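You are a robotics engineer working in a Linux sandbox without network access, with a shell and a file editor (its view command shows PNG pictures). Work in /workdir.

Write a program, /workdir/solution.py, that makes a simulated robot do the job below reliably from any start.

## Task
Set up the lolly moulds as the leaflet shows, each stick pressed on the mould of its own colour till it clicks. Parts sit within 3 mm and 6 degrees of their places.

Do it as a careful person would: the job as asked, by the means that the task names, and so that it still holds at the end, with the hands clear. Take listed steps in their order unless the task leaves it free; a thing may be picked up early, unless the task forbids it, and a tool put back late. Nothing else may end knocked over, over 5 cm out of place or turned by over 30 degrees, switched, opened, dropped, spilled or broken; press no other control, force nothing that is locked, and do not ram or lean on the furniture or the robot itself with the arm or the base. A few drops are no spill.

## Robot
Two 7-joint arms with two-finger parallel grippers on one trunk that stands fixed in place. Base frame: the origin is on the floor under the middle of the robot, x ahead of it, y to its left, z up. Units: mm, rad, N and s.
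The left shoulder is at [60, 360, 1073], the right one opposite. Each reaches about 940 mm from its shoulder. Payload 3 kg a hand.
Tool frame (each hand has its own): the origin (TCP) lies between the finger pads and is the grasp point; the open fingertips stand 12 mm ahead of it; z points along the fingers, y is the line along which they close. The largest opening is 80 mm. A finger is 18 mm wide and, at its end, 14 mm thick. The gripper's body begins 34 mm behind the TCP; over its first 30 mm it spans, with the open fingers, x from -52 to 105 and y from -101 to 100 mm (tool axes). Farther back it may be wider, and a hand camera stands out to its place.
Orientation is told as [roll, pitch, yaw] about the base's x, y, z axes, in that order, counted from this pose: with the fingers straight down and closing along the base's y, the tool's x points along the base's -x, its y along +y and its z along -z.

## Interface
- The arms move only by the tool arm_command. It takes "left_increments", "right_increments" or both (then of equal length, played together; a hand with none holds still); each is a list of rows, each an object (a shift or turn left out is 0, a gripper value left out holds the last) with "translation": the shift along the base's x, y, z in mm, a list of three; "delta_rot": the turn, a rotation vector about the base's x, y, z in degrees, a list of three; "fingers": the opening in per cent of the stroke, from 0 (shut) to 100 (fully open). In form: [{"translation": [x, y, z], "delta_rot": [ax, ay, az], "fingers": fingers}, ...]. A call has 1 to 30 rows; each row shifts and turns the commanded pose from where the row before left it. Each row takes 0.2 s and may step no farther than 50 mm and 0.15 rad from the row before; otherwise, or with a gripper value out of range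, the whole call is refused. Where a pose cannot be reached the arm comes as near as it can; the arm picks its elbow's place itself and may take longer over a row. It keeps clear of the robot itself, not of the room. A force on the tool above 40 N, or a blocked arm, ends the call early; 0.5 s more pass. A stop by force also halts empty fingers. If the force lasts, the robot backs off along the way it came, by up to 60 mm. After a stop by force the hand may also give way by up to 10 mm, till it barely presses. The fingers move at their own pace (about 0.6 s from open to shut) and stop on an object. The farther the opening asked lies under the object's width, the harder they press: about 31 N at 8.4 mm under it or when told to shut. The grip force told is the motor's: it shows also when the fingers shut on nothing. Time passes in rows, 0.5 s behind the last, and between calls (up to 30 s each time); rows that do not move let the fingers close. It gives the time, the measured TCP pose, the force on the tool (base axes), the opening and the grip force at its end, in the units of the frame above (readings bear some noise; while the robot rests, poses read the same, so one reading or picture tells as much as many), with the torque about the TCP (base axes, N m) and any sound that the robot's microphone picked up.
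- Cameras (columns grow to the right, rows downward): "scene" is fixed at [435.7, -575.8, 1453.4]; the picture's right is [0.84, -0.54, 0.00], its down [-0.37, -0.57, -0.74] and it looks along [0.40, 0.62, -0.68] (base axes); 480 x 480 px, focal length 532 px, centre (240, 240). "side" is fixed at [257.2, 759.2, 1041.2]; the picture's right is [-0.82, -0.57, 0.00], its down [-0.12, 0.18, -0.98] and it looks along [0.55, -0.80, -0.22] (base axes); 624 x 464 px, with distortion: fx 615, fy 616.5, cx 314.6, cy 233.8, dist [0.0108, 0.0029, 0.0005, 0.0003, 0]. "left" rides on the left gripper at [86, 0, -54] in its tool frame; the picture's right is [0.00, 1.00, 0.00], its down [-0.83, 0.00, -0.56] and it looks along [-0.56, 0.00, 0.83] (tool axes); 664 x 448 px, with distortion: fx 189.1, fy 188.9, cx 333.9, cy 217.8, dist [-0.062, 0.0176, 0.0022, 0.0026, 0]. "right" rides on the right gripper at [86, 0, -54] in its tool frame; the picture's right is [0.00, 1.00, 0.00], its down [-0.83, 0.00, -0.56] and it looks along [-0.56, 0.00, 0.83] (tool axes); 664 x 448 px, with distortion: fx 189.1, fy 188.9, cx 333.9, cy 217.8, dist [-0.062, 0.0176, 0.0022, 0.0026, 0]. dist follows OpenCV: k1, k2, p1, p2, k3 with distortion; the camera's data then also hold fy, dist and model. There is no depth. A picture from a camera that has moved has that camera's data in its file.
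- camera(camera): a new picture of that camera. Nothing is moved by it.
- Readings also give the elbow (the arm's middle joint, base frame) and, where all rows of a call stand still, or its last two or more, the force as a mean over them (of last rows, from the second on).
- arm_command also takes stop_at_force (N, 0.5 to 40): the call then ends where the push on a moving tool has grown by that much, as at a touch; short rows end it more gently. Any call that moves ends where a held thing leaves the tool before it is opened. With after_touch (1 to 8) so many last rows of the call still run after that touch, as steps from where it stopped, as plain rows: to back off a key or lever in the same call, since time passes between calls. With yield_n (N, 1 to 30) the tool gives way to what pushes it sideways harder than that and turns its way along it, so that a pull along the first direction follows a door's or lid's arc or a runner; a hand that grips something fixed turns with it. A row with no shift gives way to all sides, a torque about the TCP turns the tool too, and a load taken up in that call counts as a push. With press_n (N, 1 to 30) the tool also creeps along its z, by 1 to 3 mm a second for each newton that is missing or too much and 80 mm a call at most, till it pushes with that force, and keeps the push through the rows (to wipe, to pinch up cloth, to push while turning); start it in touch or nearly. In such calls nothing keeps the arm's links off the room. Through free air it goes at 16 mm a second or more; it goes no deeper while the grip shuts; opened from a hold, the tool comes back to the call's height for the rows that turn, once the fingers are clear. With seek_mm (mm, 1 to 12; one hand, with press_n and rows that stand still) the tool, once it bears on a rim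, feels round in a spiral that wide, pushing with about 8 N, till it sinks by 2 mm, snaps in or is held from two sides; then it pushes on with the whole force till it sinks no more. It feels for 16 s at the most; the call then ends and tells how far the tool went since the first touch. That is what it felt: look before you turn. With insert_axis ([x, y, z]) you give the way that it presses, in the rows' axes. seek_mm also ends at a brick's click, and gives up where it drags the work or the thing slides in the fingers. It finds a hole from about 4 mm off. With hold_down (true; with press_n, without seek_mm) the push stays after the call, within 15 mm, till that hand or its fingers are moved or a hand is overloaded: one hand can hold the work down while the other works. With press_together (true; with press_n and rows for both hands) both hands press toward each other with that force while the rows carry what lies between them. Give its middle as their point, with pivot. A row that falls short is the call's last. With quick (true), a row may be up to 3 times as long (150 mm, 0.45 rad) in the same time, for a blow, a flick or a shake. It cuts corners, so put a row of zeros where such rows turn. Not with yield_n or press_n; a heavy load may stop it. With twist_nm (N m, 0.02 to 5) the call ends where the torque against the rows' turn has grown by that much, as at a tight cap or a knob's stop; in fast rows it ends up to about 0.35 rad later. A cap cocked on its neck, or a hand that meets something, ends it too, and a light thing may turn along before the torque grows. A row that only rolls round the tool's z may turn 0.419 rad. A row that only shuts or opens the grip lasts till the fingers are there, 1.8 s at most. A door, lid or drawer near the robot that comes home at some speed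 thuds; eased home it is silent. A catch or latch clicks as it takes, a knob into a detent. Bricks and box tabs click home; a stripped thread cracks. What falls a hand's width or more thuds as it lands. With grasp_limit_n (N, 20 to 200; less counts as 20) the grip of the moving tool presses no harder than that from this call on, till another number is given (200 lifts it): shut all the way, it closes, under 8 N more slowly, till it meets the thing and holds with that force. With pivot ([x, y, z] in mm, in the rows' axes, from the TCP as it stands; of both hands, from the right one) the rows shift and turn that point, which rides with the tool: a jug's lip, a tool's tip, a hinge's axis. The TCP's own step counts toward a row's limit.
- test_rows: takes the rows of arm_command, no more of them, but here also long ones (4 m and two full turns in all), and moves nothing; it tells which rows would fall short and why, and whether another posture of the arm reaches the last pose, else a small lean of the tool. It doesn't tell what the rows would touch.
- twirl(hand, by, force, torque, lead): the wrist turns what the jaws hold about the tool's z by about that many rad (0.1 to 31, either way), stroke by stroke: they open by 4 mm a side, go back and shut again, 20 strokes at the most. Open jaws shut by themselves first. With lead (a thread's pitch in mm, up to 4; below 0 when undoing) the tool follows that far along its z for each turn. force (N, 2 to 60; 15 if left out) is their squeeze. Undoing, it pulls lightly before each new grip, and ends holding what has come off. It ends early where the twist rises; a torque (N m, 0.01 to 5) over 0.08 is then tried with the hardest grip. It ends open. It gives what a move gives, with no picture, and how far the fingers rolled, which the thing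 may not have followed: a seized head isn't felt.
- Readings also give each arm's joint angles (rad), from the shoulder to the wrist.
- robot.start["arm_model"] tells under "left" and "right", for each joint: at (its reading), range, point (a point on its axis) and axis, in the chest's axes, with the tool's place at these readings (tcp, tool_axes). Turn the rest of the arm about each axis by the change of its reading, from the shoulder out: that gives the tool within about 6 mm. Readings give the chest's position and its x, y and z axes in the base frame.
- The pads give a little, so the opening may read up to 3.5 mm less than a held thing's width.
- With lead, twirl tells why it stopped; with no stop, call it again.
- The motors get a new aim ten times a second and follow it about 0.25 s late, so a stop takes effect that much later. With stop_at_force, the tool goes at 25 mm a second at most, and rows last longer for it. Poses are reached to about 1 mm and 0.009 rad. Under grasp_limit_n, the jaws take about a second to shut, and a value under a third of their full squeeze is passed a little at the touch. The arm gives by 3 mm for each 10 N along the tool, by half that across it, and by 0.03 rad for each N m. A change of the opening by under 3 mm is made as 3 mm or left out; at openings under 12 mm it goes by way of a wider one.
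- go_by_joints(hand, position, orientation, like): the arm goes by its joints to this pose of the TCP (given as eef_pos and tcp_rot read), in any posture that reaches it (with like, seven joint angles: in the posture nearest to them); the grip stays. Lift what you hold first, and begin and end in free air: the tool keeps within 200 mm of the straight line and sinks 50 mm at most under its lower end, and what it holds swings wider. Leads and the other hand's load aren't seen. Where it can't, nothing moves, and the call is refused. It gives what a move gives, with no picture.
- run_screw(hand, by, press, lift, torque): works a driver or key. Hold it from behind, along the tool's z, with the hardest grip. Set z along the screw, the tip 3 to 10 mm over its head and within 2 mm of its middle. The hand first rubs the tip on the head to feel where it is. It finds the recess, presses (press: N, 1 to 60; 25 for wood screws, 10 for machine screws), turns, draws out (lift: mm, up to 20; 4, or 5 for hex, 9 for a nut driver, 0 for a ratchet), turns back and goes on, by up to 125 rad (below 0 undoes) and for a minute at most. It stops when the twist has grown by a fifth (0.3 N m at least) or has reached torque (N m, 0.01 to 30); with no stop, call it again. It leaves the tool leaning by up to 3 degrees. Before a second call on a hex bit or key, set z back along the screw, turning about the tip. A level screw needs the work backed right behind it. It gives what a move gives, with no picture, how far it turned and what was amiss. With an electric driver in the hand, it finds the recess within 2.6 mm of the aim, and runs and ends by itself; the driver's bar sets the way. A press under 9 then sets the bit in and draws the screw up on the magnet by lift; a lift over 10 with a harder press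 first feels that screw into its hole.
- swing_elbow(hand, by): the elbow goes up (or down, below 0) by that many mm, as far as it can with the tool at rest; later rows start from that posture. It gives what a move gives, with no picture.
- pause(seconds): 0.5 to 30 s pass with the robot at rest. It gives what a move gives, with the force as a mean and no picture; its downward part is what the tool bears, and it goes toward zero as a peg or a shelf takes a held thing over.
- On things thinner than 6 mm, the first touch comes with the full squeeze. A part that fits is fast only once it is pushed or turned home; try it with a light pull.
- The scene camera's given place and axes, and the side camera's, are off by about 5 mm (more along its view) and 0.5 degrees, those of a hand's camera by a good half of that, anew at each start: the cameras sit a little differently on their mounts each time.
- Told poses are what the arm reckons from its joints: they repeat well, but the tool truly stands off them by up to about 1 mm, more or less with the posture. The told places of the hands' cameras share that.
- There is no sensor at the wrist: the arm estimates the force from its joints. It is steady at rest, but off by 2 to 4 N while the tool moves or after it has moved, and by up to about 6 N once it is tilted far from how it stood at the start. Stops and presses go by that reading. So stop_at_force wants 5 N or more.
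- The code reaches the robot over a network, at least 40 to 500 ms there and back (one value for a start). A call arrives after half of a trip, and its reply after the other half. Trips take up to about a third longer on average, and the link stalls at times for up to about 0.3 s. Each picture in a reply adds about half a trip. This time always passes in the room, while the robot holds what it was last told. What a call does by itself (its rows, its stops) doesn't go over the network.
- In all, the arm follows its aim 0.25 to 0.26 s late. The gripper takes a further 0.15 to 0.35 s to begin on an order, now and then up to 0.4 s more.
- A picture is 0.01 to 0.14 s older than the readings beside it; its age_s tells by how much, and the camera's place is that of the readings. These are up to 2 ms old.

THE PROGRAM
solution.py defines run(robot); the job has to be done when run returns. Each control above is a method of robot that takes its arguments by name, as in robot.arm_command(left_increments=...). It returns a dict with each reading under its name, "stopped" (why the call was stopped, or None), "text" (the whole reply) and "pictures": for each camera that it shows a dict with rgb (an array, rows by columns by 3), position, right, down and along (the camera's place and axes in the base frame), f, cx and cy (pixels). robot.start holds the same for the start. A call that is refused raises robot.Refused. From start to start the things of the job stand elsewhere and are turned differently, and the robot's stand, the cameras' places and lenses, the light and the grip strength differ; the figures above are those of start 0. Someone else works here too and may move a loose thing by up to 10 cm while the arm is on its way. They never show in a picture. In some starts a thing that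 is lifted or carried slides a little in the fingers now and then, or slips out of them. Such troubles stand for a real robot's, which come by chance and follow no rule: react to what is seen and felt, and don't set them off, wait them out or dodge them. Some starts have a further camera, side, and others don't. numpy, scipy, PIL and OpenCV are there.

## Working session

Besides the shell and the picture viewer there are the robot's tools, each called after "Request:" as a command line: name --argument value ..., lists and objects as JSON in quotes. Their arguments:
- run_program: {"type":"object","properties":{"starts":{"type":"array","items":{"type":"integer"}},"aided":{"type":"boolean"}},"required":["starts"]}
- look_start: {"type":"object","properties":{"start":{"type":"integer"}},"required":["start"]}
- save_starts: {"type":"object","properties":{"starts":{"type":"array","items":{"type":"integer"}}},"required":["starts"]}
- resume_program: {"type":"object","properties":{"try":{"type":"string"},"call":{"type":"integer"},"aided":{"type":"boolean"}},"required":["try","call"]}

Start 0 reads:
clock: 0.0
left_eef_pos: [444.5, 276.3, 1046.0]
left_tcp_rot: [0.0, 0.0, 0.0]
left_contact_force: [0.0, 0.0, 0.0]
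left_moment: [0.0, 0.0, 0.0]
left_width: 80.1
left_finger_force: 0.1
left_joint angles: [0.096, -0.447, 0.115, 2.594, 0.059, 0.995, 0.166]
left_elbow: [-3.1, 357.0, 1392.9]
right_eef_pos: [482.9, -207.8, 1027.7]
right_tcp_rot: [0.0, 0.0, 0.0]
right_contact_force: [0.0, 0.0, 0.0]
right_moment: [0.0, 0.0, 0.0]
right_width: 80.1
right_finger_force: 0.1
right_joint angles: [0.197, -0.243, 0.145, 2.456, 0.044, 0.927, 0.312]
right_elbow: [61.0, -347.8, 1399.0]
chest position: [-0.1, 0.0, 1073.0]
chest axes: [[1.0, 0.0, 0.0], [0.0, 1.0, 0.0], [0.0, 0.0, 1.0]]
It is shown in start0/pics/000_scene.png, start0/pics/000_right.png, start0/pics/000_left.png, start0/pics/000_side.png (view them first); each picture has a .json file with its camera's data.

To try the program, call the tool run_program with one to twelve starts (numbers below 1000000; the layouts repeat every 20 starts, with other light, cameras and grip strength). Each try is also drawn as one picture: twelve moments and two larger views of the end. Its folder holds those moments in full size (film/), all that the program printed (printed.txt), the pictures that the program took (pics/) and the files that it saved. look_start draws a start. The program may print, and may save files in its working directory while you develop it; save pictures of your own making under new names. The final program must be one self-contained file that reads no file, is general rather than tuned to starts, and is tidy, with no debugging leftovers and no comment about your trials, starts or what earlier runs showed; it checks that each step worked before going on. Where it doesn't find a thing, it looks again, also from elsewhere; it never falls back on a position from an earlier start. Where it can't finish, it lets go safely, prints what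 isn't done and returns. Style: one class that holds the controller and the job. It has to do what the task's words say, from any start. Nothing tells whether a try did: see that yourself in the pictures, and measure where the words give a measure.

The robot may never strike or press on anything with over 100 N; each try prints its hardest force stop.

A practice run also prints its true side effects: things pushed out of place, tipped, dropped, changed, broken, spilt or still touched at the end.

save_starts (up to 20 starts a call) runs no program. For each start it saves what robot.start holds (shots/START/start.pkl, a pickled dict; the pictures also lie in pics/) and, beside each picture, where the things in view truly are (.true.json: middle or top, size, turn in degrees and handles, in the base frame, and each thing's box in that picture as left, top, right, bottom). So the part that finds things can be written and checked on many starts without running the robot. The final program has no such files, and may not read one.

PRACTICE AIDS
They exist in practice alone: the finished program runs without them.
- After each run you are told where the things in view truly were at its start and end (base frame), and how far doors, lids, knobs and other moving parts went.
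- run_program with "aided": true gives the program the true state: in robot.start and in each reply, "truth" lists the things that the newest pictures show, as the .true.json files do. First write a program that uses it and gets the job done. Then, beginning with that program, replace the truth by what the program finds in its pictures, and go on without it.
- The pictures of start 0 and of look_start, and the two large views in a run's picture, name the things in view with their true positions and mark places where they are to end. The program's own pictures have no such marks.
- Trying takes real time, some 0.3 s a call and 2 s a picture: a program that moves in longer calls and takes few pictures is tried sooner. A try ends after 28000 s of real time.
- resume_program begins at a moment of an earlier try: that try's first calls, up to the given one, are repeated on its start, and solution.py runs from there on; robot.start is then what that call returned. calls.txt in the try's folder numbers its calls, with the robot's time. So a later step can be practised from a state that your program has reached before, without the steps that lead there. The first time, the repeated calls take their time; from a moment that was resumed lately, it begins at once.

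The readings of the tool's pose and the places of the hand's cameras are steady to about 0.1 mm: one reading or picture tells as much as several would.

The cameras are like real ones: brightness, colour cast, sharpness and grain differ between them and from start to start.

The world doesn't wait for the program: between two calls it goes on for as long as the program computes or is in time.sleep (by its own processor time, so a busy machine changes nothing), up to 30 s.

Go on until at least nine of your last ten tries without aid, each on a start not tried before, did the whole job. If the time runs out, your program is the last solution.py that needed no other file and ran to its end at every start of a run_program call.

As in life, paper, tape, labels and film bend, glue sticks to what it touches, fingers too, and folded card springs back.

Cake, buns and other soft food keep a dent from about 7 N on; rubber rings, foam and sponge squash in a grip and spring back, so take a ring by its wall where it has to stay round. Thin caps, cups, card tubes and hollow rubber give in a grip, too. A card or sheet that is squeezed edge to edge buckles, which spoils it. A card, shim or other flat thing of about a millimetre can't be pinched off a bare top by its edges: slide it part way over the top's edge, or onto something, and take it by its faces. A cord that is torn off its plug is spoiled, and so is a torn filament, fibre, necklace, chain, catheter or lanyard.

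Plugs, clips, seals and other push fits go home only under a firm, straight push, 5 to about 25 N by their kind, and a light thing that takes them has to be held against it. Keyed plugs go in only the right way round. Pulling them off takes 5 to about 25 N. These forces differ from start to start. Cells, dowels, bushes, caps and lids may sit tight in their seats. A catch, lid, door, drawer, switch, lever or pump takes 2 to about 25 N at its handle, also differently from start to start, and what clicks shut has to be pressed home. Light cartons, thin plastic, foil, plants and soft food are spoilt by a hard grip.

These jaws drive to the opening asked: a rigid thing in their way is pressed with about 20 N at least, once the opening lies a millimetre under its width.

```bash
cd /workdir; ls -laR . | head -50; for f in start0/pics/*.json; do echo $f; cat $f; echo; done; nproc; python3 -V
```

```text
.:
total 16
drwxr-xr-x  4 agent agent 4096 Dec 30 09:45 .
drwxr-xr-x 22 root  root  4096 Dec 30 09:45 ..
drwxr-xr-x  2 agent agent 4096 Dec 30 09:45 pics
drwxr-xr-x  3 agent agent 4096 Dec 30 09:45 start0

./pics:
total 8
drwxr-xr-x 2 agent agent 4096 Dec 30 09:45 .
drwxr-xr-x 4 agent agent 4096 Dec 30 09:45 ..

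./start0:
total 12
drwxr-xr-x 3 agent agent 4096 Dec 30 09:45 .
drwxr-xr-x 4 agent agent 4096 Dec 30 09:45 ..
drwxr-xr-x 2 agent agent 4096 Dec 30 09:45 pics

./start0/pics:
total 1560
drwxr-xr-x 2 agent agent   4096 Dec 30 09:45 .
drwxr-xr-x 3 agent agent   4096 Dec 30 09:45 ..
-rw-r--r-- 1 agent agent    268 Jan  1  1970 000_left.json
-rw-r--r-- 1 agent agent 383398 Jan  1  1970 000_left.png
-rw-r--r-- 1 agent agent    271 Jan  1  1970 000_right.json
-rw-r--r-- 1 agent agent 377901 Jan  1  1970 000_right.png
-rw-r--r-- 1 agent agent    197 Jan  1  1970 000_scene.json
-rw-r--r-- 1 agent agent 361035 Jan  1  1970 000_scene.png
-rw-r--r-- 1 agent agent    273 Jan  1  1970 000_side.json
-rw-r--r-- 1 agent agent 439745 Jan  1  1970 000_side.png
start0/pics/000_left.json
{"position": [358.2, 276.4, 1100.5], "right": [0.0007, 1.0, 0.0], "down": [0.8264, -0.0006, 0.5631], "along": [0.5631, -0.0004, -0.8264], "f": 189.1, "cx": 333.9, "cy": 217.8, "fy": 188.9, "dist": [-0.062, 0.0176, 0.0022, 0.0026, 0], "model": "radial", "age_s": 0.021}
start0/pics/000_right.json
{"position": [396.4, -208.1, 1082.3], "right": [0.0004, 1.0, -0.001], "down": [0.8269, 0.0003, 0.5623], "along": [0.5623, -0.0011, -0.8269], "f": 189.1, "cx": 333.9, "cy": 217.8, "fy": 188.9, "dist": [-0.062, 0.0176, 0.0022, 0.0026, 0], "model": "radial", "age_s": 0.039}
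start0/pics/000_scene.json
{"position": [435.7, -575.8, 1453.4], "right": [0.8391, -0.5439, 0.0], "down": [-0.3679, -0.5676, -0.7365], "along": [0.4006, 0.6181, -0.6764], "f": 531.7, "cx": 240.0, "cy": 240.0, "age_s": 0.046}
start0/pics/000_side.json
{"position": [257.2, 759.2, 1041.2], "right": [-0.8239, -0.5668, 0.0], "down": [-0.1234, 0.1793, -0.976], "along": [0.5532, -0.8041, -0.2177], "f": 615.0, "cx": 314.6, "cy": 233.8, "fy": 616.5, "dist": [0.0108, 0.0029, 0.0005, 0.0003, 0], "model": "radial", "age_s": 0.046}
2
Python 3.13.15
```

View /workdir/start0/pics/000_scene.png

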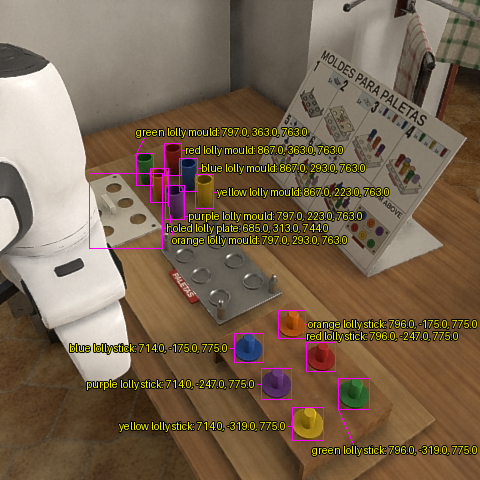

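View /workdir/start0/pics/000_right.png

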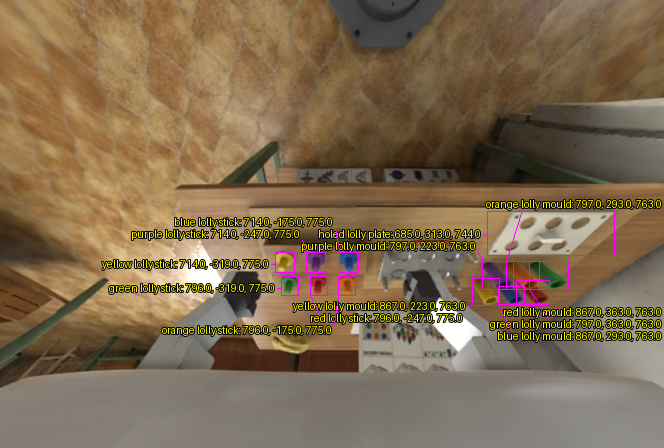

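View /workdir/start0/pics/000_left.png

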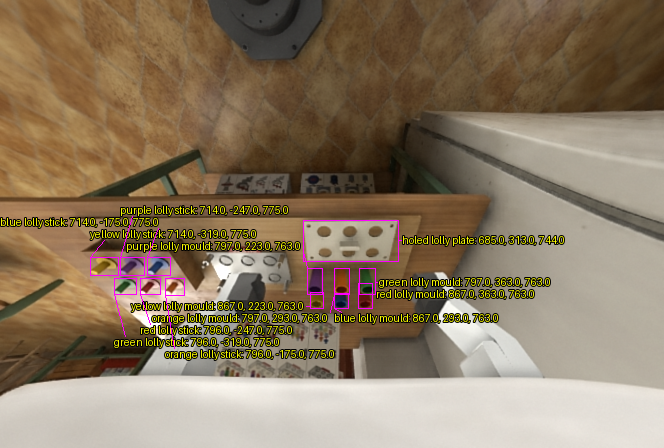

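View /workdir/start0/pics/000_side.png

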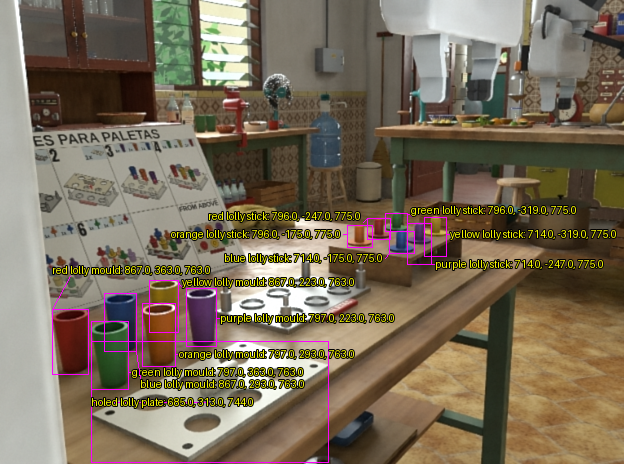

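Request:
save_starts --starts '[0,1,2,3,4,5,6,7,8,9,10,11,12,13,14,15,16,17,18,19]'

```text
shots/0: start.pkl, pics/000_scene.true.json, pics/000_right.true.json, pics/000_left.true.json, pics/000_side.true.json
shots/1: start.pkl, pics/000_scene.true.json, pics/000_right.true.json, pics/000_left.true.json, pics/000_side.true.json
shots/2: start.pkl, pics/000_scene.true.json, pics/000_right.true.json, pics/000_left.true.json, pics/000_side.true.json
shots/3: start.pkl, pics/000_scene.true.json, pics/000_right.true.json, pics/000_left.true.json, pics/000_side.true.json
shots/4: start.pkl, pics/000_scene.true.json, pics/000_right.true.json, pics/000_left.true.json, pics/000_side.true.json
shots/5: start.pkl, pics/000_scene.true.json, pics/000_right.true.json, pics/000_left.true.json, pics/000_side.true.json
shots/6: start.pkl, pics/000_scene.true.json, pics/000_right.true.json, pics/000_left.true.json, pics/000_side.true.json
shots/7: start.pkl, pics/000_scene.true.json, pics/000_right.true.json, pics/000_left.true.json, pics/000_side.true.json
shots/8: start.pkl, pics/000_scene.true.json, pics/000_right.true.json, pics/000_left.true.json, pics/000_side.true.json
shots/9: start.pkl, pics/000_scene.true.json, pics/000_right.true.json, pics/000_left.true.json, pics/000_side.true.json
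shots/10: start.pkl, pics/000_scene.true.json, pics/000_right.true.json, pics/000_left.true.json, pics/000_side.true.json
shots/11: start.pkl, pics/000_scene.true.json, pics/000_right.true.json, pics/000_left.true.json, pics/000_side.true.json
shots/12: start.pkl, pics/000_scene.true.json, pics/000_right.true.json, pics/000_left.true.json, pics/000_side.true.json
shots/13: start.pkl, pics/000_scene.true.json, pics/000_right.true.json, pics/000_left.true.json, pics/000_side.true.json
shots/14: start.pkl, pics/000_scene.true.json, pics/000_right.true.json, pics/000_left.true.json, pics/000_side.true.json
shots/15: start.pkl, pics/000_scene.true.json, pics/000_right.true.json, pics/000_left.true.json, pics/000_side.true.json
shots/16: start.pkl, pics/000_scene.true.json, pics/000_right.true.json, pics/000_left.true.json, pics/000_side.true.json
shots/17: start.pkl, pics/000_scene.true.json, pics/000_right.true.json, pics/000_left.true.json, pics/000_side.true.json
shots/18: start.pkl, pics/000_scene.true.json, pics/000_right.true.json, pics/000_left.true.json, pics/000_side.true.json
shots/19: start.pkl, pics/000_scene.true.json, pics/000_right.true.json, pics/000_left.true.json, pics/000_side.true.json
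```

```bash
cd /workdir; ls shots/0 shots/0/pics; cat shots/0/pics/000_scene.true.json; echo; python3 -c "
import pickle
s=pickle.load(open('shots/0/start.pkl','rb'))
for k,v in s.items():
    if k=='pictures':
        for c,p in v.items(): print(c,{a:(b if a!='rgb' else b.shape) for a,b in p.items()})
    else: print(k,repr(v))
"; pip list 2>/dev/null
```

```text
shots/0:
pics
start.pkl

shots/0/pics:
000_left.json
000_left.png
000_left.true.json
000_right.json
000_right.png
000_right.true.json
000_scene.json
000_scene.png
000_scene.true.json
000_side.json
000_side.png
000_side.true.json
{"time_s": 0.0, "things": [{"name": "holed lolly plate", "centre": [685.0, 313.0, 744.0], "size": [224.0, 134.0, 28.0], "yaw": -90.0, "tilt": 0, "foot_top_z": [730.0, 758.0], "box": [89, 173, 162, 248]}, {"name": "red lolly mould", "centre": [867.0, 363.0, 763.0], "size": [38.0, 38.0, 66.0], "yaw": -90.0, "tilt": 0, "foot_top_z": [730.0, 796.0], "box": [164, 143, 181, 175]}, {"name": "yellow lolly mould", "centre": [867.0, 223.0, 763.0], "size": [38.0, 38.0, 66.0], "yaw": -90.0, "tilt": 0, "foot_top_z": [730.0, 796.0], "box": [195, 174, 213, 208]}, {"name": "green lolly mould", "centre": [797.0, 363.0, 763.0], "size": [38.0, 38.0, 66.0], "yaw": -90.0, "tilt": 0, "foot_top_z": [730.0, 796.0], "box": [136, 153, 153, 185]}, {"name": "blue lolly mould", "centre": [867.0, 293.0, 763.0], "size": [38.0, 38.0, 66.0], "yaw": -90.0, "tilt": 0, "foot_top_z": [730.0, 796.0], "box": [179, 158, 197, 191]}, {"name": "orange lolly mould", "centre": [797.0, 293.0, 763.0], "size": [38.0, 38.0, 66.0], "yaw": -90.0, "tilt": 0, "foot_top_z": [730.0, 796.0], "box": [150, 168, 168, 202]}, {"name": "purple lolly mould", "centre": [797.0, 223.0, 763.0], "size": [38.0, 38.0, 66.0], "yaw": -90.0, "tilt": 0, "foot_top_z":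 [730.0, 796.0], "box": [165, 185, 184, 219]}, {"name": "red lolly stick", "centre": [796.0, -247.0, 775.0], "size": [43.0, 43.0, 75.0], "yaw": -90.0, "tilt": 0, "foot_top_z": [738.0, 813.0], "box": [306, 342, 335, 371]}, {"name": "yellow lolly stick", "centre": [714.0, -319.0, 775.0], "size": [43.0, 43.0, 75.0], "yaw": -90.0, "tilt": 0, "foot_top_z": [738.0, 813.0], "box": [292, 407, 323, 440]}, {"name": "green lolly stick", "centre": [796.0, -319.0, 775.0], "size": [43.0, 43.0, 75.0], "yaw": -90.0, "tilt": 0, "foot_top_z": [738.0, 813.0], "box": [338, 378, 369, 409]}, {"name": "blue lolly stick", "centre": [714.0, -175.0, 775.0], "size": [43.0, 43.0, 75.0], "yaw": -90.0, "tilt": 0, "foot_top_z": [738.0, 813.0], "box": [234, 333, 263, 362]}, {"name": "orange lolly stick", "centre": [796.0, -175.0, 775.0], "size": [43.0, 43.0, 75.0], "yaw": -90.0, "tilt": 0, "foot_top_z": [738.0, 813.0], "box": [278, 310, 305, 338]}, {"name": "purple lolly stick", "centre": [714.0, -247.0, 775.0], "size": [43.0, 43.0, 75.0], "yaw": -90.0, "tilt": 0, "foot_top_z": [738.0, 813.0], "box": [261, 368, 291, 399]}]}
stopped None
text 'clock: 0.0\nleft_eef_pos: [444.5, 276.3, 1046.0]\nleft_tcp_rot: [0.0, 0.0, 0.0]\nleft_contact_force: [0.0, 0.0, 0.0]\nleft_moment: [0.0, 0.0, 0.0]\nleft_width: 80.1\nleft_finger_force: 0.1\nleft_joint angles: [0.096, -0.447, 0.115, 2.594, 0.059, 0.995, 0.166]\nleft_elbow: [-3.1, 357.0, 1392.9]\nright_eef_pos: [482.9, -207.8, 1027.7]\nright_tcp_rot: [0.0, 0.0, 0.0]\nright_contact_force: [0.0, 0.0, 0.0]\nright_moment: [0.0, 0.0, 0.0]\nright_width: 80.1\nright_finger_force: 0.1\nright_joint angles: [0.197, -0.243, 0.145, 2.456, 0.044, 0.927, 0.312]\nright_elbow: [61.0, -347.8, 1399.0]\nchest position: [-0.1, 0.0, 1073.0]\nchest axes: [[1.0, 0.0, 0.0], [0.0, 1.0, 0.0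], [0.0, 0.0, 1.0]]'
clock 0.0
left_eef_pos [444.5, 276.3, 1046.0]
left_tcp_rot [0.0, 0.0, 0.0]
left_contact_force [0.0, 0.0, 0.0]
left_moment [0.0, 0.0, 0.0]
left_width 80.1
left_finger_force 0.1
left_joint angles [0.096, -0.447, 0.115, 2.594, 0.059, 0.995, 0.166]
left_elbow [-3.1, 357.0, 1392.9]
right_eef_pos [482.9, -207.8, 1027.7]
right_tcp_rot [0.0, 0.0, 0.0]
right_contact_force [0.0, 0.0, 0.0]
right_moment [0.0, 0.0, 0.0]
right_width 80.1
right_finger_force 0.1
right_joint angles [0.197, -0.243, 0.145, 2.456, 0.044, 0.927, 0.312]
right_elbow [61.0, -347.8, 1399.0]
chest position [-0.1, 0.0, 1073.0]
chest axes [[1.0, 0.0, 0.0], [0.0, 1.0, 0.0], [0.0, 0.0, 1.0]]
scene {'position': array([ 435.7, -575.8, 1453.4]), 'right': array([ 0.8391, -0.5439,  0.    ]), 'down': array([-0.3679, -0.5676, -0.7365]), 'along': array([ 0.4006,  0.6181, -0.6764]), 'f': 531.7, 'cx': 240.0, 'cy': 240.0, 'age_s': 0.046, 'rgb': (480, 480, 3)}
right {'position': array([ 396.4, -208.1, 1082.3]), 'right': array([ 4.e-04,  1.e+00, -1.e-03]), 'down': array([8.269e-01, 3.000e-04, 5.623e-01]), 'along': array([ 0.5623, -0.0011, -0.8269]), 'f': 189.1, 'cx': 333.9, 'cy': 217.8, 'fy': 188.9, 'dist': array([-0.062 ,  0.0176,  0.0022,  0.0026,  0.    ]), 'model': 'radial', 'age_s': 0.039, 'rgb': (448, 664, 3)}
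left {'position': array([ 358.2,  276.4, 1100.5]), 'right': array([7.e-04, 1.e+00, 0.e+00]), 'down': array([ 8.264e-01, -6.000e-04,  5.631e-01]), 'along': array([ 5.631e-01, -4.000e-04, -8.264e-01]), 'f': 189.1, 'cx': 333.9, 'cy': 217.8, 'fy': 188.9, 'dist': array([-0.062 ,  0.0176,  0.0022,  0.0026,  0.    ]), 'model': 'radial', 'age_s': 0.021, 'rgb': (448, 664, 3)}
side {'position': array([ 257.2,  759.2, 1041.2]), 'right': array([-0.8239, -0.5668,  0.    ]), 'down': array([-0.1234,  0.1793, -0.976 ]), 'along': array([ 0.5532, -0.8041, -0.2177]), 'f': 615.0, 'cx': 314.6, 'cy': 233.8, 'fy': 616.5, 'dist': array([0.0108, 0.0029, 0.0005, 0.0003, 0.    ]), 'model': 'radial', 'age_s': 0.046, 'rgb': (464, 624, 3)}
arm_model {'left': {'at': [0.09529, -0.4475, 0.11537, 2.59286, 0.05882, 0.99431, 0.16633], 'range': [[-2.86234, 2.86234], [-1.72788, 1.72788], [-2.86234, 2.86234], [0.10472, 3.03687], [-2.86234, 2.86234], [-0.57596, 3.12414], [-3.64774, 2.07694]], 'point': [[60.0, 360.0, 0.0], [60.0, 360.0, 0.0], [-76.1, 373.0, 284.9], [-3.5, 356.5, 320.3], [357.4, 290.8, 180.1], [357.4, 290.8, 180.1], [444.2, 276.2, 73.1]], 'axis': [[0.0, 0.0, -1.0], [0.0951, 0.9955, 0.0], [0.4308, -0.0412, -0.9015], [0.1977, 0.979, 0.0498], [-0.8268, 0.1393, 0.545], [0.1664, 0.9861, 0.0005], [-0.0002, -0.0004, 1.0]], 'slides': [False, False, False, False, False, False, False], 'tcp': [444.3, 276.2, -26.9], 'tool_axes': [[-1.0, 0.0008, -0.0002], [0.0008, 1.0, 0.0004], [0.0002, 0.0004, -1.0]]}, 'right': {'at': [0.19809, -0.2426, 0.14451, 2.45568, 0.04311, 0.92729, 0.31294], 'range': [[-2.86234, 2.86234], [-1.72788, 1.72788], [-2.86234, 2.86234], [0.10472, 3.03687], [-2.86234, 2.86234], [-0.57596, 3.12414], [-3.64774, 2.07694]], 'point': [[60.0, -360.0, 0.0], [60.0, -360.0, 0.0], [-14.4, -374.9, 306.7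], [61.0, -347.7, 326.4], [399.1, -234.7, 161.6], [399.1, -234.7, 161.6], [482.8, -207.7, 54.6]], 'axis': [[0.0, 0.0, 1.0], [-0.1968, 0.9805, 0.0], [-0.2355, -0.0473, 0.9707], [-0.3317, 0.9427, -0.0346], [0.7609, 0.2457, -0.6006], [-0.3074, 0.9516, -0.0001], [-0.0007, -0.0004, -1.0]], 'slides': [False, False, False, False, False, False, False], 'tcp': [482.7, -207.8, -45.4], 'tool_axes': [[-1.0, 0.0004, 0.0007], [0.0004, 1.0, -0.0004], [-0.0007, -0.0004, -1.0]]}}
```

```bash
cd /workdir; mkdir -p v; python3 -c "
from PIL import Image
import glob
ims=[Image.open(f'shots/{i}/pics/000_scene.png') for i in range(20)]
print([im.size for im in ims])
for k in range(4):
    W=Image.new('RGB',(640*3,480*2))
    for j in range(6):
        i=k*6+j
        if i<20: W.paste(ims[i],((j%3)*640,(j//3)*480))
    W.save(f'v/scene{k}.png')
im=ims[0].crop((240,40,480,290)).resize((960,1000),Image.LANCZOS); im.save('v/leaf0.png')
im=Image.open('shots/0/pics/000_side.png').crop((20,110,380,464)).resize((1080,1062),Image.LANCZOS); im.save('v/side0.png')
"
```

```text
[(480, 480), (480, 480), (480, 480), (480, 480), (480, 480), (480, 480), (480, 480), (480, 480), (480, 480), (480, 480), (480, 480), (480, 480), (480, 480), (480, 480), (480, 480), (480, 480), (480, 480), (480, 480), (480, 480), (480, 480)]
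```

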